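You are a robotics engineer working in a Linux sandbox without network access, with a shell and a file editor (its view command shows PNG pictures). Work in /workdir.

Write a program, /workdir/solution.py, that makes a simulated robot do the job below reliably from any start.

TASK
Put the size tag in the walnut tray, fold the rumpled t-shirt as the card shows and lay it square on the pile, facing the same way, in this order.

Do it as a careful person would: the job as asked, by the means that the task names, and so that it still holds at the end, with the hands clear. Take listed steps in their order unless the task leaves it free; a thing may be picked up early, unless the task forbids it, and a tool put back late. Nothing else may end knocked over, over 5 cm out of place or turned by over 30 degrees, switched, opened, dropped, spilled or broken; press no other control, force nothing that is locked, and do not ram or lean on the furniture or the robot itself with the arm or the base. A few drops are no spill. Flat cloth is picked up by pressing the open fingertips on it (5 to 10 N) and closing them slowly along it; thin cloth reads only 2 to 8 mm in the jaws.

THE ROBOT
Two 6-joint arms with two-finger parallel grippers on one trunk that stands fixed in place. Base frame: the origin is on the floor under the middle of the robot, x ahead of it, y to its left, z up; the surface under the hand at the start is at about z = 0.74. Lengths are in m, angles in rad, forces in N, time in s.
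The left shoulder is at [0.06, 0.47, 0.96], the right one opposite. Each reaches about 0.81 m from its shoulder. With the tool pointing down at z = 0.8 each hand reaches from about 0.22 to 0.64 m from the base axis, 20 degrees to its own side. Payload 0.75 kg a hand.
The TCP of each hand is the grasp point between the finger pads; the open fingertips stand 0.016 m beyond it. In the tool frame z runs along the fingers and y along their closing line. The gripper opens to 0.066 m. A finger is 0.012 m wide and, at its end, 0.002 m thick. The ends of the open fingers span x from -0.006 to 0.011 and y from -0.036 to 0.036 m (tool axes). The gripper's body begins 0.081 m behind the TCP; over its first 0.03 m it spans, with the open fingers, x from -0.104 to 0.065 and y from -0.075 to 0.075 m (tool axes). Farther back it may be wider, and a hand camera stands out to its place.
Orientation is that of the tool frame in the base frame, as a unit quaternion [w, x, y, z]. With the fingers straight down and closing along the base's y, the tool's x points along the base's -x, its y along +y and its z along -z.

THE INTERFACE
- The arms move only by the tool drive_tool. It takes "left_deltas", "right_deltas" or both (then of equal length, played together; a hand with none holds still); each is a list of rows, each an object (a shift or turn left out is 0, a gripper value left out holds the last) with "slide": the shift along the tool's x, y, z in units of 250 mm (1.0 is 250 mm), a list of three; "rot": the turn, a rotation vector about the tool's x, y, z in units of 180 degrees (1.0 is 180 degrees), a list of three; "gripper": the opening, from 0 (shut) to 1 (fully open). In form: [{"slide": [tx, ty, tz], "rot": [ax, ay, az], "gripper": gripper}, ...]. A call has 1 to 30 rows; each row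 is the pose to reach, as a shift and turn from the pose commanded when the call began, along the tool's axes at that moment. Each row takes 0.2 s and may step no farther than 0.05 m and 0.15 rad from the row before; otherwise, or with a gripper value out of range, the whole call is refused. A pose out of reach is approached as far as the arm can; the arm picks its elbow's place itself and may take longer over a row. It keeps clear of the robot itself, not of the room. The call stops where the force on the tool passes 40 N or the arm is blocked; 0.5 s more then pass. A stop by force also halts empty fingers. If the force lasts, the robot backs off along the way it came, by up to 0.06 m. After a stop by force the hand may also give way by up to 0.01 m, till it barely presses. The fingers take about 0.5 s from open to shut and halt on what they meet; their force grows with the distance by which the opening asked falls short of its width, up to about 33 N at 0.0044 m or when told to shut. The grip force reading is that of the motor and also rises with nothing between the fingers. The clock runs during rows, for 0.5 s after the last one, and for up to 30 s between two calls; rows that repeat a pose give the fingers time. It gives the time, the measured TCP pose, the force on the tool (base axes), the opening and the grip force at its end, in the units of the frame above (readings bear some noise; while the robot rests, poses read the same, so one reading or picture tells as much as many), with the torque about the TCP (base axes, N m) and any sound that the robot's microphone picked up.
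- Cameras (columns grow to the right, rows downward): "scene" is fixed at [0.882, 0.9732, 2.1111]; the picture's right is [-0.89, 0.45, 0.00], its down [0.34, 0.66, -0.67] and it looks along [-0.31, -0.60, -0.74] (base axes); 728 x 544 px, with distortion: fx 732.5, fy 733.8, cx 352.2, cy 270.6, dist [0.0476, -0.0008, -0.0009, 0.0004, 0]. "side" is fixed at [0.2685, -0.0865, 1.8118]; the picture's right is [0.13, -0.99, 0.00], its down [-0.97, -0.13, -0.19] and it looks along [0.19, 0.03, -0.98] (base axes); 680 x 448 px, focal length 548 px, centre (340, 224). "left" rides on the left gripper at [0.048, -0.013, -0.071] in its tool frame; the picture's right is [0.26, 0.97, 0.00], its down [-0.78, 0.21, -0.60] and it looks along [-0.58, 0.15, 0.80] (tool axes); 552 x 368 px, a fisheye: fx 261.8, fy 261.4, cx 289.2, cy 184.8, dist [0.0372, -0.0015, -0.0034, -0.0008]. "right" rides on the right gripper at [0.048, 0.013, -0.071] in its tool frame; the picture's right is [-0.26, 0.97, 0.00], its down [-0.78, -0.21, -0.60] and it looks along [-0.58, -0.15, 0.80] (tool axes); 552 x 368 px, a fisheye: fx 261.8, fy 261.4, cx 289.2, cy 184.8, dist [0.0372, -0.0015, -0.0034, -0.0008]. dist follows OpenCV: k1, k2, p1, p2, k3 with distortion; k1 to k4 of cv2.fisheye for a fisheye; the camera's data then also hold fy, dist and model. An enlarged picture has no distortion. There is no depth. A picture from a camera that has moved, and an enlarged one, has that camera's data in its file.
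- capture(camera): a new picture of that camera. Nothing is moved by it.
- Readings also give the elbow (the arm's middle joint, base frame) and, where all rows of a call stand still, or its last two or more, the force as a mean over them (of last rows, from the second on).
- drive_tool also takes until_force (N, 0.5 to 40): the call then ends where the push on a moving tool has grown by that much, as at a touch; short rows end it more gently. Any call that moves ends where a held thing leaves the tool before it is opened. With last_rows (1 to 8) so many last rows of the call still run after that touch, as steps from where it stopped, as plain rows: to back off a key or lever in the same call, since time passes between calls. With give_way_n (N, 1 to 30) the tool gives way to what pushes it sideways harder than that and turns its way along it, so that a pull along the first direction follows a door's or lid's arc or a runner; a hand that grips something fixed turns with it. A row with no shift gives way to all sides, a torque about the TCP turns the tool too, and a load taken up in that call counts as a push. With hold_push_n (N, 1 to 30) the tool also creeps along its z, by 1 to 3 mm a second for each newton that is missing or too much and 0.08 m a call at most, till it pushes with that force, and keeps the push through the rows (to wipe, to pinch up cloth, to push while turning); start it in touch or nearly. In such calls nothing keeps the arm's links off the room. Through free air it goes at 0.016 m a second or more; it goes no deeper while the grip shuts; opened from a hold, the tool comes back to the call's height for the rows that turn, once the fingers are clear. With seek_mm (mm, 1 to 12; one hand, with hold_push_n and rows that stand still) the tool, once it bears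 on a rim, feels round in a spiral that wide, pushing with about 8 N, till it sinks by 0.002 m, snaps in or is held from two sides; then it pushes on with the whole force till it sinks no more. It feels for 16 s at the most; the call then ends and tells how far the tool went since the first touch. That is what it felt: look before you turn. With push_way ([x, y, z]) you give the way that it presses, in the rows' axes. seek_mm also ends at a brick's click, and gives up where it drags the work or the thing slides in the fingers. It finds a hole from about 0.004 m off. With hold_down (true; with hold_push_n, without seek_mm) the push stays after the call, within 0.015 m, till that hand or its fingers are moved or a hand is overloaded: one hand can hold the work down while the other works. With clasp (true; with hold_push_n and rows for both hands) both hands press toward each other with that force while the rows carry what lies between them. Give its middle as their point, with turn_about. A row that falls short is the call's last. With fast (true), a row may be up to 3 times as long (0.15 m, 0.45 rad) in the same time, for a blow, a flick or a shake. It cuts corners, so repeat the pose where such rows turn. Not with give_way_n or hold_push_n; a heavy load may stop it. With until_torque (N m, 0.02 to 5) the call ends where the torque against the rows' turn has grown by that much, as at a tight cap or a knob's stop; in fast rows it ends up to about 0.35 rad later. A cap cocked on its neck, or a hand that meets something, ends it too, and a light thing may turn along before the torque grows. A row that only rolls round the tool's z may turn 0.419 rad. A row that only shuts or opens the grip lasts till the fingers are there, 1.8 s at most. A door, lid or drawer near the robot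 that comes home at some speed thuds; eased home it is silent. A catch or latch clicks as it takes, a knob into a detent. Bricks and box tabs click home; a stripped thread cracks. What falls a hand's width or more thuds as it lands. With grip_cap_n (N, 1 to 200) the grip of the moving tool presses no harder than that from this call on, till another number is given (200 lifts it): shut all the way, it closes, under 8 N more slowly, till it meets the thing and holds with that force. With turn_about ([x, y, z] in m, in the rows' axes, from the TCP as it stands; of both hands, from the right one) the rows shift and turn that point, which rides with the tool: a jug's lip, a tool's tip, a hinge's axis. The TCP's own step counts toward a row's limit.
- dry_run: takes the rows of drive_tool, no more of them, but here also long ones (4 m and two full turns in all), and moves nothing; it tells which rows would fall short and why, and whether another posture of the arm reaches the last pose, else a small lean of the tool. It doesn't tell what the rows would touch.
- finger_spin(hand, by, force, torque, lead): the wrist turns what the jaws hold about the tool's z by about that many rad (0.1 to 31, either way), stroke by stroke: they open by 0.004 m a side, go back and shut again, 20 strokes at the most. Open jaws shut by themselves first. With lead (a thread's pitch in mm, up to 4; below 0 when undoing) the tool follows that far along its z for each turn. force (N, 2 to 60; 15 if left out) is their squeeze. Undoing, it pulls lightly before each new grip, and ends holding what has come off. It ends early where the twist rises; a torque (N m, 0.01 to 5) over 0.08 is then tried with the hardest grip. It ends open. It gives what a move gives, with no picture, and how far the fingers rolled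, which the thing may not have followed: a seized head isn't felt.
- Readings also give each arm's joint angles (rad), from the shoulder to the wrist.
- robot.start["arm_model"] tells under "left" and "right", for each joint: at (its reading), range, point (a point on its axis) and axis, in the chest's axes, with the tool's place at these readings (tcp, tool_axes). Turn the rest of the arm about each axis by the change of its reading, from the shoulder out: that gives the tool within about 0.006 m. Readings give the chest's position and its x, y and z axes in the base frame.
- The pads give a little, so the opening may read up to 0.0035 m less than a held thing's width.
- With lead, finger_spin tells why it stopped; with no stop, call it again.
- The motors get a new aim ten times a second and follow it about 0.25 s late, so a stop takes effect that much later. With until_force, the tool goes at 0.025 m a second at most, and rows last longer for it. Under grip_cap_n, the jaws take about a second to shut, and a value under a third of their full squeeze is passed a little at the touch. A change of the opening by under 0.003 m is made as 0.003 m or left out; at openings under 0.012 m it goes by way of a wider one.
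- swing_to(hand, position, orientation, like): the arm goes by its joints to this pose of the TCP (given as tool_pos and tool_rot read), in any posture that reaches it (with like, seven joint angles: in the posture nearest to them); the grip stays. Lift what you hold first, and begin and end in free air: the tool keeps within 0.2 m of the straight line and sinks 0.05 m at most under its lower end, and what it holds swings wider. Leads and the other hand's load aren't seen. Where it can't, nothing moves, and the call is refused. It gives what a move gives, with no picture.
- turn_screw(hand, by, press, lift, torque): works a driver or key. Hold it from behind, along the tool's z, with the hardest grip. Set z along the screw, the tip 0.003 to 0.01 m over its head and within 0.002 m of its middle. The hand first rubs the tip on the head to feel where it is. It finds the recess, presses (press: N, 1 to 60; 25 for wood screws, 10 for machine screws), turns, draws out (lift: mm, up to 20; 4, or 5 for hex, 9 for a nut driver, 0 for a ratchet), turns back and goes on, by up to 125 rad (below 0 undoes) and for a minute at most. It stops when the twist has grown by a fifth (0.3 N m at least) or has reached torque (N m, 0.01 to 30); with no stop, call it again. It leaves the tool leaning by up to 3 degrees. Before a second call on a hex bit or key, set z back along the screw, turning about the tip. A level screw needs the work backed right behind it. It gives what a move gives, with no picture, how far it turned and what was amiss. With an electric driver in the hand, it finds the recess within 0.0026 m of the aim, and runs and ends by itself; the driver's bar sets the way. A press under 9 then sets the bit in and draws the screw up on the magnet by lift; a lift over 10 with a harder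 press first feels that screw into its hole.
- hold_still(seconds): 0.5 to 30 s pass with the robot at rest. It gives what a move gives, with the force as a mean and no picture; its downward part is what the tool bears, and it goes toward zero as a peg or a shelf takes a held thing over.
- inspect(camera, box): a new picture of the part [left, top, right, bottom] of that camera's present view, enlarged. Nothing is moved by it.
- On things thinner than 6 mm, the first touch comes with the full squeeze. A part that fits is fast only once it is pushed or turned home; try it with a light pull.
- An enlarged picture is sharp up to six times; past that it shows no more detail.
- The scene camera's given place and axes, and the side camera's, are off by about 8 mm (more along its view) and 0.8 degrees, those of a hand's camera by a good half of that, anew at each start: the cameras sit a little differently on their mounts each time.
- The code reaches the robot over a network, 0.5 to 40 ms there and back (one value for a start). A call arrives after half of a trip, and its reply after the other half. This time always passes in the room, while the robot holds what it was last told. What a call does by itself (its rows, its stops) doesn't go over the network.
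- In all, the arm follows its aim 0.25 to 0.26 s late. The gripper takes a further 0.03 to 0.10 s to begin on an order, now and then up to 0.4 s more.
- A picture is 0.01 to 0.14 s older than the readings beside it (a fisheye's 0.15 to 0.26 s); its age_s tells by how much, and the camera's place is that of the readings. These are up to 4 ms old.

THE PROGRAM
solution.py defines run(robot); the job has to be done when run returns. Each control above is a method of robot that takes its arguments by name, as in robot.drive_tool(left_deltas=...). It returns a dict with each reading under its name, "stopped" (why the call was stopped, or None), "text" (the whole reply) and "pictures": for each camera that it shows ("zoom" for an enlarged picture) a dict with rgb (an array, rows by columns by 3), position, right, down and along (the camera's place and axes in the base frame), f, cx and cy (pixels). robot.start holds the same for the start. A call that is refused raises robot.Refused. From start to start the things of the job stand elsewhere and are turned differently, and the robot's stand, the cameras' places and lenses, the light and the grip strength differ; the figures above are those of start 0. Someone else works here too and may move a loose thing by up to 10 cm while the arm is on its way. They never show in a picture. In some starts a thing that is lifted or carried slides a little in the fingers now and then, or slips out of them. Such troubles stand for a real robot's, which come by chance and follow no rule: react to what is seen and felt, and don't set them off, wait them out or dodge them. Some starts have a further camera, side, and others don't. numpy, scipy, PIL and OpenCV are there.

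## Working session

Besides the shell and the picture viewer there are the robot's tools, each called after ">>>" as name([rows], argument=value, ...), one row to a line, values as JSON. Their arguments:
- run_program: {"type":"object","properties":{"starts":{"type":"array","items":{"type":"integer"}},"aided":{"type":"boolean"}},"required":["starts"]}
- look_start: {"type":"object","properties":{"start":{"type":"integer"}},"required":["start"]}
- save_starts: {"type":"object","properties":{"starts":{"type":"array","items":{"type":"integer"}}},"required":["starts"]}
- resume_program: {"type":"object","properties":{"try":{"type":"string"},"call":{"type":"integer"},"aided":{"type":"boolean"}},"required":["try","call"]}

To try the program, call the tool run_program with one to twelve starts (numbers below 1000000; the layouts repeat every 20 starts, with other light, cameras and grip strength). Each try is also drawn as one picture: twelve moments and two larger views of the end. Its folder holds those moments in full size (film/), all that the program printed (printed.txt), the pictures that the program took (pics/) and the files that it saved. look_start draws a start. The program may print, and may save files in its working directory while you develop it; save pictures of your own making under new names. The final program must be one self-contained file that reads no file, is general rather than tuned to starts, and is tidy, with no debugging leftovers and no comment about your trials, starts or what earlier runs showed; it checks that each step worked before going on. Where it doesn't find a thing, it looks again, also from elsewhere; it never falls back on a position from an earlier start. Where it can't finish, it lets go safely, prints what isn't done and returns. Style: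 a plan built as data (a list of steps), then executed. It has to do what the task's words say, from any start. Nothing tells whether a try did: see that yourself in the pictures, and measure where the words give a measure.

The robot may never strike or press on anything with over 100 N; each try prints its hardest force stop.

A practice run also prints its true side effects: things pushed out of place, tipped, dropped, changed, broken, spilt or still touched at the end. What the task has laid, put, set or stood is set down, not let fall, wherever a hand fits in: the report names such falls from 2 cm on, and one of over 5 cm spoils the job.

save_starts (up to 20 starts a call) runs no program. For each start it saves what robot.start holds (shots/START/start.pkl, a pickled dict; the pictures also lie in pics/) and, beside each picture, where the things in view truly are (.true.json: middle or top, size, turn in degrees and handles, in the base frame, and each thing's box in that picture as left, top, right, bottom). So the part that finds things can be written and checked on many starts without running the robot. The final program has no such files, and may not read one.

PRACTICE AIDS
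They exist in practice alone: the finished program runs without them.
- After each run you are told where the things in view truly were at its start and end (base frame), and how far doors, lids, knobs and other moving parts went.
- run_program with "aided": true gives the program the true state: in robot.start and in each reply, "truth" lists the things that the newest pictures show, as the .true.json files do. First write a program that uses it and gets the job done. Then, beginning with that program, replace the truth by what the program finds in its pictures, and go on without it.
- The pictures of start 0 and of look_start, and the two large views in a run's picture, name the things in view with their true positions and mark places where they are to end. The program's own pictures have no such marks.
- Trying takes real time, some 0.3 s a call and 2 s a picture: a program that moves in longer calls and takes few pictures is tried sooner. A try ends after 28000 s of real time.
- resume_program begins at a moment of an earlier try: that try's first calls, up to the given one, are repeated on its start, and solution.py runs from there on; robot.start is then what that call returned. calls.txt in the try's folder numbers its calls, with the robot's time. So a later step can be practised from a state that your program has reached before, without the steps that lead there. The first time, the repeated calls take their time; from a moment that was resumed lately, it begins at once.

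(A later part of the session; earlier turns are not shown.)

```bash
cd /workdir/dev; ls -la parts; wc -l final.py core.py; cat exp029.py; echo ------; cat exp028.py; echo -----; cat bench.py
```

```text
total 112
drwxr-xr-x 2 agent agent  4096 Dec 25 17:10 .
drwxr-xr-x 9 agent agent  4096 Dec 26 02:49 ..
-rw-r--r-- 1 agent agent  6320 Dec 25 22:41 10_geometry.py
-rw-r--r-- 1 agent agent  5302 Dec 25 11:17 20_views.py
-rw-r--r-- 1 agent agent  4449 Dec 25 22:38 30_map.py
-rw-r--r-- 1 agent agent  7814 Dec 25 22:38 35_find.py
-rw-r--r-- 1 agent agent  5173 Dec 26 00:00 36_shirt.py
-rw-r--r-- 1 agent agent  8718 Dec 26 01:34 40_body.py
-rw-r--r-- 1 agent agent  7110 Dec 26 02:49 50_cloth.py
-rw-r--r-- 1 agent agent  8226 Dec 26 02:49 55_scene.py
-rw-r--r-- 1 agent agent 14219 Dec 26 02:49 60_things.py
-rw-r--r-- 1 agent agent  7376 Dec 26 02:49 70_fold.py
-rw-r--r-- 1 agent agent  3366 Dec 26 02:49 80_plan.py
-rw-r--r-- 1 agent agent    40 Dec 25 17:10 99_dev.py
  1546 final.py
  1586 core.py
  3132 total
import sys; sys.path.insert(0,'/workdir/dev')
import numpy as np, core as C
from core import *
from bench import bench, S, log
from exp025 import zoom
import exp028
V={'A':(lay_course(0.21,drag=0.05),0.04),'B':(HEM_FOLD,0.04),'S':(HEM_FOLD,0.02),
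   'E':([(-0.25,0.255),(-0.24,0.205),(-0.165,0.17),(-0.095,0.12),(-0.04,0.06),(-0.02,0.038),(0,0.02)],0.04),
   'C':([(-0.29,0.255),(-0.28,0.2),(-0.215,0.145),(-0.14,0.09),(-0.08,0.05),(-0.035,0.032),(0,0.02)],0.04),
   'F':([(-0.29,0.255),(-0.29,0.215),(-0.19,0.19),(-0.11,0.15),(-0.05,0.09),(-0.02,0.045),(0,0.02)],0.04)}
def note(body,name):
    S.r.capture(camera='side' if 'side' in S.r.start.get('pictures',{}) else 'scene'); T=S.r.T.get('shirt'); x=np.mean([body.pose(h)[0] for h in HANDS]); y=np.mean([body.pose(h)[1] for h in HANDS])
    if T and 'own_corners' in T:
        c=np.array(T['own_corners'])[:2]; c=c[np.argsort(-c[:,1])]
        log('hemvar',name,*(1000*np.r_[x-c[0,0],c[0,1]-y,x-c[1,0],c[1,1]-y,x-T['neck'][0]]).round().astype(int),[round(body.opening(h),4) for h in HANDS])
def setup(k):
    exp028.setup(k); rng=np.random.default_rng(k); old=C.drape; S.hems=0
    def drape(body,end,line,toward,crs,*a,**kw):
        old(body,end,line,toward,crs,*a,**kw)
        if crs is not C.HEM_FOLD: return
        S.hems+=1; note(body,'first')
        if S.hems>1 or k%2: return
        base={h:body.aim(h) for h in HANDS}
        for name in list(rng.permutation(list('AASECF')))+['B']:
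            pts,step=V[name]
            P=lambda pts:{h:[raised(shifted(base[h],o*toward),TABLE+u) for o,u in pts] for h in HANDS}
            try:
                body.move(P([(0,0.075),(-0.03,0.15),(-0.09,0.245),(-0.145,0.27),pts[0]]),step=0.04,rest=2)
                ok=body.move(P(pts),step=step)
                if not ok: body.move(P(pts[-2:]),step=step)
            except Failed as e: log('FAILED',e); continue
            note(body,name+('' if ok else '!'))
    C.drape=drape
S.cap=4200
def run(robot): bench(robot,setup)
------
import sys; sys.path.insert(0,'/workdir/dev')
import numpy as np, core as C
from core import *
from bench import bench, S, log
from exp025 import zoom
def setup(k):
    oldsq=C.lies_square
    def sq(scene):
        ok=oldsq(scene); scene.overhead(scene.pile.middle[1]); scene.views([{}]); zoom('laid',scene.pile.middle); return ok
    def park(scene): C.park(scene); scene.views([{'right':pose_at((0.33,-0.1),1.05,0.3)}]); zoom('end',scene.pile.middle)
    C.PLAN[:]=[s._replace(check=sq) if s.key=='lay' else s._replace(action=park) if s.key=='park' else s for s in C.PLAN]
S.cap=3900
def run(robot): bench(robot,setup)
-----
"""dev wrapper: runs core.run with logging, saved views and (when aided) truth beside the estimates"""
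import os, pickle, time, copy, traceback, builtins, numpy as np, cv2
import core as C
from devkit import log, Spy, startno
class S: cap=3600; step='start'; n=0; r=None; scene=None
def short(t):
    if t is None: return None
    if 'own_corners' in t: return f"own {t['own_corners']} neck {t['neck']} top {t['top_z']} corners {t['corners']}"
    return f"{t['centre']} yaw {t['yaw']} tilt {t.get('tilt')}"
def pack(v):
    w=copy.copy(v); w.rgb=cv2.imencode('.jpg',v.rgb,[cv2.IMWRITE_JPEG_QUALITY,96,cv2.IMWRITE_JPEG_SAMPLING_FACTOR,cv2.IMWRITE_JPEG_SAMPLING_FACTOR_444])[1]; return w
def trace(*a):
    T=S.r.T
    if a[0]=='views':
        if a[1]:
            S.n+=1; S.last=f'v{S.n:02d}_{S.step}'
            if S.step=='survey': S.pending=(S.last,a[1])
            else: pickle.dump(([pack(v) for v in a[1]],dict(T)),open(S.last+'.pkl','wb'))
        return
    if a[0]=='survey': pickle.dump(([pack(v) for v in S.pending[1]],dict(T)),open(S.pending[0]+'.pkl','wb'))
    if a[0]=='step':
        S.step=a[1]
        if time.time()-S.T0>S.cap: raise TimeoutError('capped')
    if a[0]=='see':
        names={'tag':['size tag'],'hover':['size tag'],'tray':['walnut tray','size tag'],'pile':['top','bottom'],'shirt':['shirt'],'laid':['shirt','top']}[a[1]]
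        log(*a,S.last,'| truth',*[short(T.get(n)) for n in names]); return
    log(*a)
def bench(robot,setup=None):
    T0=time.time(); S.T0=T0; S.r=Spy(robot); C.TRACE=trace; C.print=lambda *a:(log('PRINT',*a),builtins.print(*a))
    try:
        if setup: setup(startno())
        C.run(S.r)
    except Exception: log('CRASH',traceback.format_exc()); builtins.print('CRASH')
    log('real',round(time.time()-T0))
```

```bash
cd /workdir/dev; cat parts/80_plan.py parts/70_fold.py parts/50_cloth.py
```

```text
# ---------------------------------------------------------------- the plan


def all_found(scene):
    return None not in (scene.tag, scene.tray, scene.pile) and scene.heap is not None


def park(scene):
    scene.views([{}])


def parked(scene):
    return all(scene.body.pose(hand)[2] > CARRYING for hand in HANDS)


# A step whose check fails is taken again until its tries are used up, or gives way to another if what it needs no longer holds.
Step = namedtuple("Step", "key goal action check tries needs otherwise", defaults=[lambda scene: True, None])
PLAN = [
    Step("survey", "find the tag, the tray, the shirt and the pile", Scene.survey, all_found, 3),
    Step("pass", "bring the size tag within reach of the tray", pass_tag, tag_within_reach, 4),
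    Step("stow", "put the size tag in the tray", stow_tag, tag_stowed, 4, lambda scene: hand_for_tray(scene, scene.tag), "pass"),
    Step("clear", "slide the tray aside", move_tray_aside, tray_aside, 3),
    Step("room", "keep the pile out of the way", return_pile, pile_back, 6),
    Step("spread", "spread the shirt", spread, is_spread, 12),
    Step("hem", "fold the hem to the collar", fold_hem, hem_folded, 4, lambda scene: flat(scene.shirt), "spread"),
    Step("side", "fold one side and sleeve in", fold_side, side_folded, 4, lambda scene: doubled(scene.shirt), "spread"),
    Step("fetch", "bring the pile within reach of both hands", fetch_pile, pile_fetched, 8),
    Step("lay", "fold the other side in and lay the shirt on the pile", lay_on_pile, lambda scene: scene.laid, 3, side_folded, "room"),
    Step("square", "have the shirt lie square on the pile", lambda scene: None, lies_square, 1),
    Step("pile", "put the pile back in its place", return_pile, pile_back, 6),
    Step("tray", "put the tray back in its place", move_tray_back, tray_back, 3),
    Step("park", "take the hands clear", park, parked, 2),
]


def get_clear(body):
    """After a step that broke off: opens what is shut and lifts what is low."""
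    low = [hand for hand in HANDS if body.pose(hand)[2] < CARRYING - 0.03 or body.grips[hand] == 0]
    if low:
        body.let_go(low, 0.8)


def attempt(work, scene, goal):
    """What a piece of work gives, or None if it broke off."""
    troubles = (Failed, scene.body.robot.Refused)
    try:
        return work(scene)
    except troubles as trouble:
        print(f"Trying to {goal}: {trouble}.")
        with suppress(*troubles):
            get_clear(scene.body)
        return None


def run(robot):
    scene, keys = Scene(Body(robot)), [step.key for step in PLAN]
    failures, done, index = Counter(), {}, 0
    while index < len(PLAN):
        step = PLAN[index]
        TRACE("step", step.key, scene.body.state["clock"])
        attempt(step.action, scene, step.goal)
        done[step.key] = attempt(step.check, scene, step.goal)
        TRACE("result", step.key, bool(done[step.key]))
        failures[step.key] += not done[step.key]
        if not done[step.key] and failures[step.key] < step.tries:
            index = index if attempt(step.needs, scene, step.goal) else keys.index(step.otherwise)
        elif all_found(scene):
            index += 1
        else:
            break
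    left_undone = [step.goal for step in PLAN if not done.get(step.key)]
    print("Not done: " + "; ".join(left_undone) + "." if left_undone else "The job is done.")
# ---------------------------------------------------------------- folding the shirt

HALFWAY, FIRST_SIDE, SECOND_SIDE = -0.204, -0.095, 0.094
HEM_FOLD = [(-0.29, 0.255), (-0.283, 0.205), (-0.198, 0.17), (-0.118, 0.12), (-0.05, 0.06), (-0.025, 0.038), (0, 0.02)]
LAST_FOLD = [(0.017, 0.36), (0.002, 0.31), (-0.063, 0.245), (-0.098, 0.198), (-0.195, 0.198), (-0.185, 0.171), (-0.185, 0.171)]
LAST_FOLD += [(-0.145, 0.166), (-0.085, 0.116), (-0.037, 0.066), (0, 0.028)]


def frame_of_shirt(scene):
    if scene.shirt is None or scene.shirt.frame is None:
        raise Failed("the shirt's print doesn't show")
    return scene.shirt.frame


def pull_by_corners(scene, side=0.0):
    """Takes two corners on the near side, or on the side turned from it by some angle, and lays the shirt out away from the robot."""
    body, y = scene.body, scene.middle()
    tips = [(Box((0, 0), side).local(xy), angle, Spot(xy + 0.012 * way(inward), inward)) for xy, inward, angle in scene.shirt.tips]
    pairs = [(a, b) for a, b in product(tips, tips) if a[0][1] - b[0][1] > 0.08]
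    for a, b in sorted(pairs, key=lambda p: p[1][0][1] - p[0][0][1] + 1.5 * (p[0][0][0] + p[1][0][0]) + 0.05 * (p[0][1] + p[1][1])):
        spots = {"left": a[2], "right": b[2]}
        if pinch_poses(body, spots, 0.55, -side):
            TRACE("corners", spots)
            pinch(body, spots, 0.55, -side)
            far = min(scene.farthest(y), 0.06 + np.sqrt(0.705**2 - (0.315 + y) ** 2))
            x = max(min(far, 0.655), scene.edge + 0.39)
            course = [(min(out, far - x), up) for out, up in lay_course(0.39, x - 0.245)]
            drape(body, vec(x, y), np.pi / 2, vec(1, 0), course, span=0.31)
            return body.let_go(HANDS, 0.45)
    raise Failed("the shirt shows no two corners within reach")


def pull_by_shoulders(scene):
    """Lifts the shirt by its shoulders, so that it hangs out, and lays it down with the collar towards the robot."""
    body, shirt, y = scene.body, scene.shirt, scene.middle()
    across = 0.11 if shirt.lower_edge()[0] < -0.28 else 0.072
    spots = {hand: Spot(shirt.shoulder(-SIGN[hand], across), shirt.frame.angle + np.pi / 2) for hand in HANDS}
    pinch(body, spots, 0.45, wrap(np.pi - shirt.frame.angle))
    far = min(scene.farthest(y), 0.68)
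    x, span = max(0.25, far - 0.39, scene.edge + 0.05), np.linalg.norm(spots["left"].place - spots["right"].place) + 0.008
    drape(body, vec(x, y), np.pi / 2, vec(-1, 0), lay_course(0.385, far - x), span=max(span, 2 * across))
    body.let_go(HANDS, 0.35, vec(-0.025, 0))


def spread(scene):
    """Lifts the shirt and lays it out: by its shoulders where they can be told and reached, else by two corners."""
    scene.body.room.pop("heap", None)
    if scene.shirt is None:
        scene.see_shirt(np.clip(scene.heap[:, 1].mean(), -0.08, 0.08))
    frame = scene.shirt.frame
    if frame is None:
        pull_by_corners(scene)
    elif abs(wrap(frame.angle - np.pi)) < 1.9:
        pull_by_shoulders(scene)
    else:
        pull_by_corners(scene, frame.angle - np.copysign(np.pi / 2, frame.angle))


def flat(shirt):
    """Face up, the collar near. A hem that is tucked under, short of the waist, falls open when the waist is lifted."""
    if shirt.frame is None or abs(wrap(shirt.frame.angle - np.pi)) > 0.6:
        return False
    place, slope, _ = shirt.lower_edge()
    return shirt.covers(HALFWAY, vec(-0.135, 0.135)) and shirt.distortion < 0.25 and place + 0.13 * abs(slope) < -0.308


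def is_spread(scene):
    scene.see_shirt(scene.middle())
    return flat(scene.shirt)


def fold_hem(scene):
    """Lifts the shirt along its waist and lays it down doubled, the hem under the collar."""
    body, frame = scene.body, frame_of_shirt(scene)
    spots = {h: Spot(frame.world(HALFWAY - SIGN[h] * 0.0045, -SIGN[h] * 0.13), frame.angle + np.pi / 2, 0.002) for h in HANDS}
    pinch(body, spots, 0.42)
    drape(body, vec(max(0.52, scene.edge + 0.26), scene.middle()), np.pi / 2, vec(1, 0), HEM_FOLD)
    body.let_go(HANDS, 0.35, vec(0.025, 0))


def doubled(shirt, longest=0.226):
    if shirt.frame is None:
        return False
    place, slope, stray = shirt.lower_edge()
    return 0.187 < -place < longest and abs(slope) < 0.25 and stray < 0.013


def hem_folded(scene):
    scene.see_shirt(scene.middle())
    return doubled(scene.shirt)


def seam_spots(shirt, across):
    """Where to pinch along a side fold, so that both hands get all layers: by the collar, and by the lower edge."""
    frame, fold = squared(shirt), shirt.lower_edge()[0]
    top, bottom = min(-0.036, 2 * fold - HEM - 0.013, shirt.extent(across)[1] - 0.016), shirt.extent(0.96 * across)[0] + 0.018
    return {"left": Spot(frame.world(bottom, across), frame.angle, 0.004), "right": Spot(frame.world(top, across), frame.angle, 0.0047, 0.016)}


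def squared(shirt):
    """The shirt's frame, turned halfway to its lower edge."""
    angle = shirt.frame.angle - 0.5 * shirt.lower_edge()[1]
    return shirt.frame.moved(shirt.frame.world(*PRINT_MIDDLE) - PRINT_MIDDLE[0] * way(angle), angle)


def fold_side(scene):
    """Lifts the shirt along one side's fold, turns it and lays it down with that side and sleeve underneath."""
    body, _ = scene.body, frame_of_shirt(scene)
    pinch(body, seam_spots(scene.shirt, FIRST_SIDE), 0.72, np.pi / 2)
    x, y = max(0.285, scene.edge + 0.02), 0.065 + np.linalg.norm(body.pose("left")[:2] - body.pose("right")[:2]) / 2
    course = lay_course(0.3, min(scene.farthest(y), 0.6) - x, 0.03, 0.024)
    drape(body, vec(x, y), np.pi / 2, vec(-1, 0), course)
    body.let_go(HANDS, 0.4, vec(-0.025, 0))


def side_folded(scene):
    scene.see_shirt(0.08)
    shirt = scene.shirt
    return doubled(shirt, 0.236) and shirt.covers(-0.11, vec(-0.07, 0.12)) and abs(wrap(shirt.frame.angle + np.pi / 2)) < 0.7


def lay_on_pile(scene):
    """Lifts the shirt along the other side's fold and lays it on the pile in a Z: side and sleeve first, the front over them."""
    body, pile = scene.body, scene.pile
    scene.see_shirt(0.03)
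    shirt, _ = scene.shirt, frame_of_shirt(scene)
    middle = (shirt.lower_edge()[0] + max(shirt.extent(across)[1] for across in (-0.054, 0, 0.054))) / 2
    pinch(body, seam_spots(shirt, SECOND_SIDE), 0.72, wrap(pile.angle - shirt.frame.angle))
    along = np.mean([squared(shirt).local(backed(body.pose(hand), -0.016)[:2])[0] for hand in HANDS]) + 0.3 * PILE_NECK - 0.7 * middle
    TRACE("along", round(middle, 4), round(along, 4), seam_spots(shirt, SECOND_SIDE), [body.pose(hand)[:2] for hand in HANDS])
    drape(body, pile.world(along, 0.068), pile.angle + np.pi, pile.axes[1], LAST_FOLD, PILE_TOP, step=0.024)
    scene.laid = True
    body.let_go(HANDS, 0.4, 0.02 * pile.axes[1])


def lies_square(scene):
    pile = scene.pile
    packet = scene.on_pile(scene.close_up(pile.middle, PACKET_TOP), PACKET_TOP, 0.08)
    if packet is None or packet.frame is None:
        return False
    scene.under_print, scene.print_height = Box(packet.frame.local(pile.middle), wrap(pile.angle - packet.frame.angle)), PACKET_TOP
    offset, beyond = pile.local(packet.frame.world(*PRINT_MIDDLE)) - PRINT_MIDDLE - (PILE_NECK, 0), pile.distance(packet.outline).max()
    TRACE("see", "laid", packet, offset, np.degrees(scene.under_print.angle), beyond)
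    return np.abs(offset).max() < 0.025 and abs(scene.under_print.angle) < 0.14 and beyond < 0.045


# ---------------------------------------------------------------- handling cloth


# Where to pinch: the heading of the ridge to be raised, the least thickness wanted, and how far back along the ridge to try again.
Spot = namedtuple("Spot", "place ridge least retreat", defaults=[0.0007, 0.0])


def level_poses(body, hand, spot, grip, turning):
    """Poses with both fingertips on the table about a spot, and how far each is from upright and from closing across its ridge."""
    bearing = body.arms[hand].bearing(spot.place)
    yaw, lean = (a.ravel() for a in np.meshgrid(bearing + np.arange(-2.4, 2.41, 0.1), np.arange(-0.72, 0.9, 0.04)))
    poses = level(spot.place, TABLE, yaw, lean)
    good = body.fits(hand, poses, grip) & body.arms[hand].reaches(shifted(poses, -0.012 * UP))
    cost = np.abs(wrap(yaw - spot.ridge, np.pi)) + 0.5 * np.abs(lean) + 0.05 * np.abs(yaw - bearing)
    cost += np.maximum(np.abs(yaw + turning - bearing) - 2.2, 0)
    return poses[good], cost[good]


def pinch_poses(body, spots, grip, turning=0.0):
    """The best poses for pinching at each hand's spot, or None. A hand that has no spot stays where it is."""
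    options = (level_poses(body, h, spots[h], grip, turning) if h in spots else (body.aim(h)[None], vec(0)) for h in HANDS)
    (left, left_cost), (right, right_cost) = options
    order = np.argsort(left_cost[:, None] ** 2 + right_cost**2, axis=None)[:60000]
    for first in range(0, len(order), 1500):
        i, j = np.divmod(order[first : first + 1500], len(right))
        good = hands_gap(left[i], right[j], grip) > 0.016
        if good.any():
            return {hand: pose for hand, pose in zip(HANDS, (left[i[good.argmax()]], right[j[good.argmax()]])) if hand in spots}
    return None


def press_down(body, poses, grip, firm=0.0028):
    """Lowers the open fingertips from just above their poses until each hand bears on the surface."""
    body.move({h: [shifted(p, 0.04 * UP), shifted(p, 0.024 * UP), shifted(p, 0.008 * UP)] for h, p in poses.items()}, grip)
    goals = {h: shifted(p, body.aim(h)[:3] - body.pose(h)[:3] - 0.002 * UP) for h, p in poses.items()}
    for _ in range(4):
        before = {h: body.pose(h)[2] - body.aim(h)[2] for h in goals}
        if not body.nudge(goals):
            return
        lag = {h: body.pose(h)[2] - body.aim(h)[2] - before[h] for h in goals}
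        TRACE("press", {h: (body.pose(h)[:3] - poses[h][:3], round(float(lag[h]), 4), body.state[h + "_force"]) for h in goals})
        goals = {h: shifted(body.aim(h), -0.004 * UP) for h in goals if lag[h] < firm}
        if not goals:
            return


def pinch(body, spots, grip, turning=0.0):
    """Pinches the cloth at each hand's spot; a hand that gets too little tries again, wider."""
    poses = pinch_poses(body, spots, grip, turning)
    if poses is None:
        raise Failed("the cloth lies out of reach")
    TRACE("poses", poses)
    body.move({h: [raised(p, TABLE + 0.13)] for h, p in poses.items()}, grip)
    for attempt in range(3):
        press_down(body, poses, grip + 0.12 * attempt, 0.0028 + 0.0006 * attempt)
        for _ in range(3):
            if body.set_grip(list(poses), 0.0) and all(body.opening(h) < 0.02 for h in poses):
                break
        TRACE("pinch", body.state["clock"], {h: (body.opening(h), body.pose(h)[:3] - poses[h][:3]) for h in poses})
        spots = {h: s._replace(place=s.place - s.retreat * way(s.ridge)) for h, s in spots.items() if body.opening(h) < s.least}
        if not spots or attempt == 2:
            break
        body.set_grip(list(spots), grip)
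        body.nudge({h: shifted(body.aim(h), 0.03 * UP) for h in spots}, 0.02)
        others = pinch_poses(body, spots, grip, turning) or poses
        poses = {h: others[h] if abs(others[h][3] - poses[h][3]) < 0.7 else poses[h] for h in spots}
        TRACE("again", poses)
    if any(body.opening(hand) < 0.0007 for hand in HANDS):
        raise Failed("the fingers got no cloth")


def lay_course(length, room=1.0, drag=0.025, low=0.02):
    """Distances from the end and heights that lay hanging cloth out flat behind the hands."""
    course = [(0.95 * length + drag, length + 0.045), (0.86 * length + drag, length - 0.015), (0.66 * length + 0.7 * drag, 0.62 * length + 0.01)]
    course += [(0.29 * length, 0.19 * length + 0.012), (0.146 * length, low + 0.017), (0, low)]
    return [(-min(back, room), up) for back, up in course]


def nearest(body, ways):
    """At which of its poses the left hand is, or nearly."""
    return int(np.linalg.norm(np.array(ways["left"])[:, :3] - body.pose("left")[:3], axis=1).argmin())


def carry(body, ways, step, rest=0):
    """Takes cloth through poses with both hands, going on after a stop. False as soon as a hand has lost it."""
    while ways["left"]:
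        passed = len(ways["left"]) if body.move(ways, step=step, rest=rest) else nearest(body, ways) + 1
        TRACE("carried", passed, len(ways["left"]), [body.opening(h) for h in HANDS], {h: body.pose(h) - ways[h][-1] for h in HANDS})
        if "left the tool" in str(body.state["stopped"]) or min(body.opening(hand) for hand in HANDS) < 0.0007:
            return False
        ways = {hand: poses[passed:] for hand, poses in ways.items()}
    return True


def drape(body, end, line, toward, course, z=TABLE, span=None, step=0.04):
    """Lifts the edge that both hands hold, turns it to the heading line (right hand to left) and takes it through a course."""
    taken, held = {h: body.aim(h) for h in HANDS}, {h: body.pose(h)[:2] for h in HANDS}
    start, first = heading(held["left"] - held["right"]), (held["left"] + held["right"]) / 2
    turning, half = wrap(line - start), np.linalg.norm(held["left"] - held["right"]) / 2
    span = half + 0.0045 if span is None else span / 2
    top, height = (first + end + course[0][0] * toward) / 2, z + course[0][1] + 0.015 - TABLE
    lift, lay = {}, {}
    for hand, pose in taken.items():
        side = SIGN[hand]
        bearing = body.arms[hand].bearing(end + side * span * way(line))
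        yaw = bearing + np.clip(pose[3] + turning - bearing, -2.3, 2.3)
        lay[hand] = [pose_at(end + out * toward + side * span * way(line), z + up, yaw) for out, up in course]
        lift[hand] = [shifted(pose, 0.025 * UP), shifted(pose, 0.055 * UP)]
        for part, go, rise in ((0.25, 0.2, 0.55), (0.55, 0.6, 0.9), (1.0, 1.0, 1.0)):
            xy = first + go * (top - first) + side * (half + go * (span - half)) * way(start + part * turning)
            lift[hand].append(pose_at(xy, TABLE + rise * height, pose[3] + part * (yaw - pose[3]), (1 - go) * pose[4:]))
        lift[hand].append(lay[hand][0])
    if not carry(body, lift, 0.04, rest=2):
        passed = {hand: lift[hand][: max(nearest(body, lift), 1)] for hand in HANDS}
    elif not carry(body, lay, step) and nearest(body, lay) < len(course) - 1:
        passed = {hand: lift[hand] + lay[hand][: nearest(body, lay)] for hand in HANDS}
    else:
        return
    body.move({hand: poses[::-1] for hand, poses in passed.items()})
    raise Failed("the cloth slipped out of the fingers and was put back")
```

```bash
cd /workdir/dev; cat world.py; cat parts/40_body.py
```

```text
"""kinematic stand-in with a drawn table: checks reach, row limits and the flow of the plan in every layout"""
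import sys,os,pickle,json,glob,numpy as np,cv2,time
sys.path.insert(0,'/workdir/dev')
import core as C, bench as Bn, devkit
from mock import Mock,Refused
from core import Box,vec,way
EDGE={0:.198,1:.243,2:.192,3:.17,4:.297,5:.21,6:.177,7:.198,8:.195,9:.297,10:.297,11:.183,12:.249,13:.204,14:.25,15:.2,16:.21,17:.24,18:.18,19:.297}
HALF=np.array([(-.415,0),(-.415,.155),(-.17,.155),(-.175,.185),(-.09,.235),(-.025,.13),(-.003,.068),(.0135,.054),(0,0)])
HEAP=np.array([(-.104,.057),(-.06,.0),(-.06,-.05),(-.027,-.114),(.02,-.07),(.08,-.03),(.09,.04),(.05,.1),(-.03,.075)])
def inpoly(P,xy):
    o=P.min(0)-0.01; m=np.zeros((np.ceil((P.max(0)+0.01-o)/0.001)).astype(int),np.uint8); cv2.fillPoly(m,[np.int32((P-o)[:,::-1]/0.001)],1)
    i=((xy-o)/0.001+0.5).astype(int); ok=(i>=0).all(-1)&(i<m.shape).all(-1); r=np.zeros(len(xy),bool); r[ok]=m[i[ok,0],i[ok,1]]>0; return r
class World(Mock):
    def __init__(s,k):
        Mock.__init__(s,'022_start13'); T={}
        for f in glob.glob(f'/workdir/shots/{k%20}/pics/*.true.json'):
            T.update(devkit.things(json.load(open(f))))
        g=lambda n,o,size:Box(T[n]['centre'][:2],np.radians(T[n]['yaw']+o),size)
        s.tag=g('size tag',0,C.TAG_SIZE); s.pile=g('top',90,C.PILE_SIZE) if 'top' in T else Box(s.tag.middle+[0.024,-0.005],s.tag.angle+1.5,C.PILE_SIZE); s.tray=g('walnut tray',0,(.13,.13)) if 'walnut tray' in T else Box((.55,.4),0.2,(.13,.13))
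        s.heap=vec(*T['shirt']['centre'][:2]); s.edge=EDGE[k%20]; s.shirt=None; s.held={}; s.rays={}; s.home=(s.pile,s.tray)
        c=[t for n,t in T.items() if n.startswith('foldin')]; s.card=Box(c[0]['centre'][:2],np.radians(c[0]['yaw']+90),(0.16,0.43)) if c else Box((s.edge+0.58,0),0,(0.16,0.43))
    def state(s):
        d=Mock.state(s)
        for h in C.HANDS: p=s.pose[h][0].copy(); p[2]=max(p[2],0.757); d[h+'_tool_pos']=p
        return d
    def hand(s,h): p=C.pose_of(*s.pose[h]); return Box(p[:2]+0.016*p[4:],p[3],(0,0)),p[2]
    def drive_tool(s,**k):
        before={h:s.hand(h) for h in C.HANDS}; g0=dict(s.g); Mock.drive_tool(s,**k)
        follow=lambda B,a,b:B.moved(b.world(*a.local(B.middle)),B.angle+C.wrap(b.angle-a.angle))
        for h in C.HANDS:
            (a,za),(b,zb)=before[h],s.hand(h); what=s.held.get(h)
            if what in('tag','tray'): s.tag=follow(s.tag,a,b)
            if what=='tray': s.tray=follow(s.tray,a,b)
            if s.g[h]>0.06 and za<0.768 and zb<0.768 and Bn.S.step in('fetch','pile') and s.pile.distance(a.middle)<0.03 and a.middle@(b.middle-a.middle)<s.pile.middle@(b.middle-a.middle):
                on=s.shirt and s.shirt[1]=='lay'
                if on: s.shirt=(follow(s.shirt[0],a,b),'lay')
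                s.pile=follow(s.pile,a,b)
            if s.g[h]<0.004 and not what and zb<0.82: s.held[h]='tag' if s.tag.distance(b.middle)<-0.008 else 'tray' if abs(s.tray.distance(b.middle)+0.004)<0.012 else 'cloth'
            elif s.g[h]>0.004 and what and s.g[h]!=g0[h]:
                del s.held[h]
                if what=='cloth' and h=='right':
                    L=s.hand('left')[0].middle; m=(L+b.middle)/2; ang=C.heading(L-b.middle); st=Bn.S.step
                    if st=='spread': s.ns=getattr(s,'ns',0)+1; s.shirt=(Box(m-(0.345 if s.ns==1 else 0.39)*way(0),np.pi+0.15*(s.ns==1),(0,0)),st if s.ns==1 else 'spread2')
                    if st=='hem': s.shirt=(Box(m-0.2*way(0),np.pi,(0,0)),st)
                    if st=='side': s.shirt=(Box(b.middle+[0.07,-0.04],-np.pi/2,(0,0)),st)
                    if st=='lay': F=Box(m,ang-np.pi,(0,0)); s.shirt=(F.moved(F.world(0.11,-0.08)),st)
            if h in s.held: s.g[h]={'tag':0.038,'tray':0.006,'cloth':0.005}[s.held[h]]
        return s.state()
    def inspect(s,camera,box): return {'pictures':{}}
    def capture(s,camera):
        if camera not in C.HANDS: return {'pictures':{}}
        v=[v for v in s.V if v.hand==camera][0]; p,R=s.state()[camera+'_tool_pos'],s.pose[camera][1]; ax=v.mount_axes@R.T; pos=p+R@v.mount_place; F=s.field[camera]
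        if camera not in s.rays: s.rays[camera]=v.rays(np.argwhere(F)[:,::-1])
        d=s.rays[camera]@ax; d[:,2]=np.minimum(d[:,2],-0.05); hit=lambda z:pos[:2]+d[:,:2]*((z-pos[2])/d[:,2])[:,None]
        col=np.zeros((len(d),3)); col[:]=(180,165,135); xy=hit(0.74); col[xy[:,0]<s.edge]=(85,85,85); col[s.card.distance(xy)<0]=(190,190,190); G=(55,110,70)
        def pr(F,xy): m=np.nonzero(np.abs(xy-F.middle).max(1)<0.2)[0]; w=C.print_model(F.local(xy[m]))[:,None]; col[m]=col[m]*(1-w)+w*vec(230,225,200)
        def shirt(z):
            F,st=s.shirt; H=HALF.copy(); H[:,0]=np.maximum(H[:,0],-0.35 if st=='spread' else -0.41 if st=='spread2' else -0.205); P=np.r_[H,H[::-1]*[1,-1]]; P[:,1]=np.clip(P[:,1],-0.095 if st in('side','lay') else -1,0.095 if st=='lay' else 1)
            xy=hit(z); col[inpoly(F.world(*P.T),xy)]=G; pr(F,xy)
        if s.shirt is None: col[inpoly(HEAP+s.heap,hit(0.745))]=G
        elif s.shirt[1]!='lay': shirt(0.745)
        col[s.tray.distance(hit(0.758))<0]=(95,68,55); col[s.pile.distance(hit(0.765))<0]=G; pr(s.pile.moved(s.pile.world(0.104,0)),hit(0.782))
        if s.shirt and s.shirt[1]=='lay': shirt(0.8)
        xy=hit(0.8 if s.pile.distance(s.tag.middle)<0 else 0.76); col[s.tag.distance(xy)<0]=(205,172,125); l=s.tag.local(xy); col[(abs(l[:,0])<0.029)&(abs(l[:,1])<0.011)&(l[:,0]%0.008<0.005)]=(70,55,40)
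        rgb=v.rgb.copy(); rgb[F]=col
        return {'pictures':{camera:dict(rgb=rgb,position=pos,right=ax[0],down=ax[1],along=ax[2],f=v.focal[0],fy=v.focal[1],cx=v.centre[0],cy=v.centre[1],dist=v.lens[3::-1])}}
if __name__=='__main__':
    import builtins
    SETUP=__import__(os.environ['EXP']).setup if 'EXP' in os.environ else None
    for k in map(int,sys.argv[1:]):
        d=f'/tmp/world_start{k}'; os.makedirs(d,exist_ok=True); os.chdir(d); w=World(k); devkit._log=None; Bn.S.n=0
        C.calibrate=lambda *a:None; cf=C.clear_field; C.clear_field=lambda V:w.field[V[0].hand]; t=time.time(); Bn.bench(w,SETUP); C.clear_field=cf
        L=open('log.txt').read().split('\n'); print(k,'t',round(w.t),'cpu',round(time.time()-t),' '.join(l.split()[1]+('' if 'True' in l else '!') for l in L if l.startswith('result')),'| off',(1000*(w.pile.middle-w.home[0].middle)).round(),(1000*(w.tray.middle-w.home[1].middle)).round())
        if any('CRASH' in l for l in L): print('\n'.join(L[-9:]))
# ---------------------------------------------------------------- moving


class Body:
    """Moves both hands through true poses, clear of each other and of the room, and takes their pictures."""

    LEANS = np.mgrid[-22:23, -22:23].reshape(2, -1).T * 0.06
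    LEANS = np.pad(LEANS[np.argsort(np.linalg.norm(LEANS, axis=1))], ((0, 0), (4, 0)))

    def __init__(self, robot):
        self.robot, self.state = robot, robot.start
        self.arms = {hand: Arm(hand) for hand in HANDS}
        self.asked = {hand: self.reading(hand) for hand in HANDS}
        self.grips = {hand: 1.0 for hand in HANDS}
        self.unsure = set()
        self.room = {"stand": (Box((-0.2, 0), 0, (0.77, 2)), 0.835), "table": (Box((0, 0), 0, (4, 4)), TABLE)}

    def reading(self, hand):
        return np.array(self.state[hand + "_tool_pos"], float), from_quaternion(self.state[hand + "_tool_rot"])

    def pose(self, hand):
        return self.arms[hand].true_pose(*self.reading(hand))

    def aim(self, hand):
        return self.arms[hand].true_pose(*self.asked[hand])

    def opening(self, hand):
        return self.state[hand + "_opening"]

    def view(self, hand):
        return View(hand, self.arms[hand], self.robot.capture(camera=hand)["pictures"][hand], *self.reading(hand))

    def clear(self, poses, grip):
        middles, radii = hand_balls(poses, grip)
        gaps = [np.hypot(np.maximum(box.distance(middles[..., :2]), 0), np.maximum(middles[..., 2] - top, 0)) for box, top in self.room.values()]
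        return (np.min(gaps, axis=0) > radii + 0.003).all(-1)

    def fits(self, hand, poses, grip):
        return self.arms[hand].reaches(poses) & self.clear(poses, grip)

    def eased(self, hand, pose, grip):
        """The pose with the least further lean that brings it within reach and clear of the room, or None."""
        for leans in np.split(self.LEANS, [1, 120, 600]):
            good = self.fits(hand, pose + leans, grip)
            if good.any():
                return pose + leans[good.argmax()]
        return None

    def move(self, ways, grip=None, step=0.045, rest=0):
        """Takes each hand through its poses, all in step. False if the robot stopped on the way."""
        width = max(self.grips[hand] for hand in ways) if grip is None else grip
        rows, last = [], {hand: self.aim(hand) for hand in ways}
        for goals in zip(*ways.values()):
            goals = dict(zip(ways, goals))
            rows += [self._settled(wanted, width) for wanted in self._between(last, goals, step)]
            last = goals
        return self._drive(rows + rows[-1:] * rest, grip)

    def nudge(self, poses, step=0.007):
        """A short, slow move straight to these poses, for working in touch."""
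        return self._drive(self._between({hand: self.aim(hand) for hand in poses}, poses, step), None)

    def arrive(self, hand, pose, grip=None):
        """Comes down onto a pose, making up for the arm's sag."""
        if not self.move({hand: [shifted(pose, 0.045 * UP), shifted(pose, 0.022 * UP)]}, grip):
            return False
        return self.nudge({hand: shifted(pose, self.aim(hand)[:3] - self.pose(hand)[:3])}, 0.008)

    def sag(self, hand):
        return (self.aim(hand) - self.pose(hand))[2]

    def skim(self, hand, poses, lifts):
        """Goes through poses just above the table, lifted by the arm's sag within bounds; after a stop, once more and slowly."""
        poses = shifted(poses, np.clip(self.sag(hand), *lifts) * UP)
        TRACE("skim", round(1000 * (self.pose(hand)[2] - TABLE - 0.016 * np.cos(np.linalg.norm(self.pose(hand)[4:])) - 0.006 * np.sin(np.linalg.norm(self.pose(hand)[4:])))))
        return any(self.move({hand: list(poses)}, step=step) for step in (0.03, 0.01))

    def alone(self, hand, pose, grip):
        """Takes one hand to a pose while the other gets out of its way."""
        return self.move({h: [pose if h == hand else mirrored(h, *PARKED)] for h in HANDS}, grip, rest=1)

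    def set_grip(self, hands, grip):
        return self._drive([{hand: self.aim(hand) for hand in hands}], grip)

    def let_go(self, hands, grip, wipe=None):
        """Opens, strokes pinched cloth flat by wipe, and draws back along the fingers."""
        self.set_grip(hands, grip)
        if wipe is not None:
            self.move({h: [shifted(self.aim(h), at(wipe, 0.003))] for h in hands}, step=0.02)
        backs = {h: backed(self.aim(h), 0.03) for h in hands}
        self.move({h: [back, shifted(back, 0.08 * UP)] for h, back in backs.items()})

    def _settled(self, wanted, grip):
        """The wanted poses, leaning as far as reach, the room and the other hand make it needful."""
        poses = {hand: wanted[hand] if hand in wanted else self.aim(hand) for hand in HANDS}
        across = np.r_[np.zeros(4), unit(poses["right"][:2] - poses["left"][:2])]
        for lean in np.arange(0, 0.9, 0.06):
            poses.update({hand: self.eased(hand, pose + SIGN[hand] * lean * across, grip) for hand, pose in wanted.items()})
            if any(pose is None for pose in poses.values()):
                break
            if hands_gap(poses["left"], poses["right"], grip) > 0.008:
                return {hand: poses[hand] for hand in wanted}
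        raise Failed("no room or reach for " + " and ".join(f"the {h} hand at {np.round(p[:3], 2)}" for h, p in wanted.items()))

    @staticmethod
    def _between(start, end, step):
        spans = {hand: end[hand] - start[hand] for hand in end}
        count = max(max(np.linalg.norm(s[:3]) / step, np.linalg.norm(s[3:]) / 0.13) for s in spans.values())
        count = max(1, int(np.ceil(count)))
        return [{hand: start[hand] + i / count * span for hand, span in spans.items()} for i in range(1, count + 1)]

    def _drive(self, rows, grip):
        """Sends rows of true poses, split where a step would be too long for the robot."""
        path = [{hand: self.asked[hand] for hand in rows[0]}]
        for row in rows:
            start, end = path[-1], {hand: self.arms[hand].frame_to_ask(pose) for hand, pose in row.items()}
            hops = {hand: (end[hand][0] - pos, rotvec_of(rot.T @ end[hand][1])) for hand, (pos, rot) in start.items()}
            count = 1 + int(max(max(np.linalg.norm(d) / 0.0495, np.linalg.norm(r) / 0.149) for d, r in hops.values()))
            for part in np.arange(1, count + 1) / count:
                path.append({h: (start[h][0] + part * d, start[h][1] @ turn(part * r)) for h, (d, r) in hops.items()})
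        return all(self._call(path[i : i + 30], grip) for i in range(1, len(path), 30))

    def _call(self, path, grip):
        calls = {}
        for hand in path[0]:
            pos, rot = self.asked[hand]
            frames = [row[hand] for row in path]
            deltas = [{"slide": (rot.T @ (p - pos) / 0.25).tolist(), "rot": (rotvec_of(rot.T @ r) / np.pi).tolist()} for p, r in frames]
            calls[hand + "_deltas"] = deltas if grip is None else [dict(delta, gripper=float(grip)) for delta in deltas]
            self.grips[hand] = self.grips[hand] if grip is None else grip
        self.state = self.robot.drive_tool(**calls)
        astray = any(np.linalg.norm(self.reading(hand)[0] - pos) > 0.035 for hand, (pos, _) in path[-1].items())
        if self.state["stopped"] or astray:
            self.asked.update({hand: self.reading(hand) for hand in path[-1]})
            self.unsure.update(path[-1])
            return False
        self.asked.update(path[-1])
        return True

    def realign(self):
        """After a stop, makes the robot's commanded pose the one that is reckoned with here."""
        while self.unsure:
            hand = self.unsure.pop()
            pos, rot = self.asked[hand]
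            quaternion = np.roll(Rotation.from_matrix(rot).as_quat(), 1)
            like = list(self.state[hand + "_joint angles"])
            with suppress(self.robot.Refused):
                self.state = self.robot.swing_to(hand=hand, position=pos.tolist(), orientation=quaternion.tolist(), like=like)


def mirrored(hand, x, y, z, yaw, lean, middle=0.0):
    """A pose given for the left hand, or its mirror image about y = middle for the right one."""
    s = SIGN[hand]
    return pose_at((x, middle + s * y), z, s * yaw, lean * way(s * yaw))


PARKED = (0.36, 0.36, 1.0, -0.7, 0.0)
OVERHEAD = [(0.33, 0.16, 1.09, -1.65, -0.2), (0.45, 0.15, 1.09, -1.55, 0.2)]
SURVEY = [
    (0.28, 0.14, 1.03, -0.4, -0.15),
    (0.40, 0.15, 1.08, -0.9, 0.0),
    (0.52, 0.14, 1.02, -0.5, 0.45),
    (0.40, 0.17, 0.95, -1.2, 0.1),
    (0.46, 0.30, 1.03, -0.9, 0.0),
    (0.44, 0.44, 1.08, 0.0, -0.05),
    (0.33, 0.36, 0.96, 0.3, 0.0),
    (0.26, 0.44, 1.08, -0.1, -0.25),
    (0.30, 0.28, 1.10, -0.7, -0.35),
]
```

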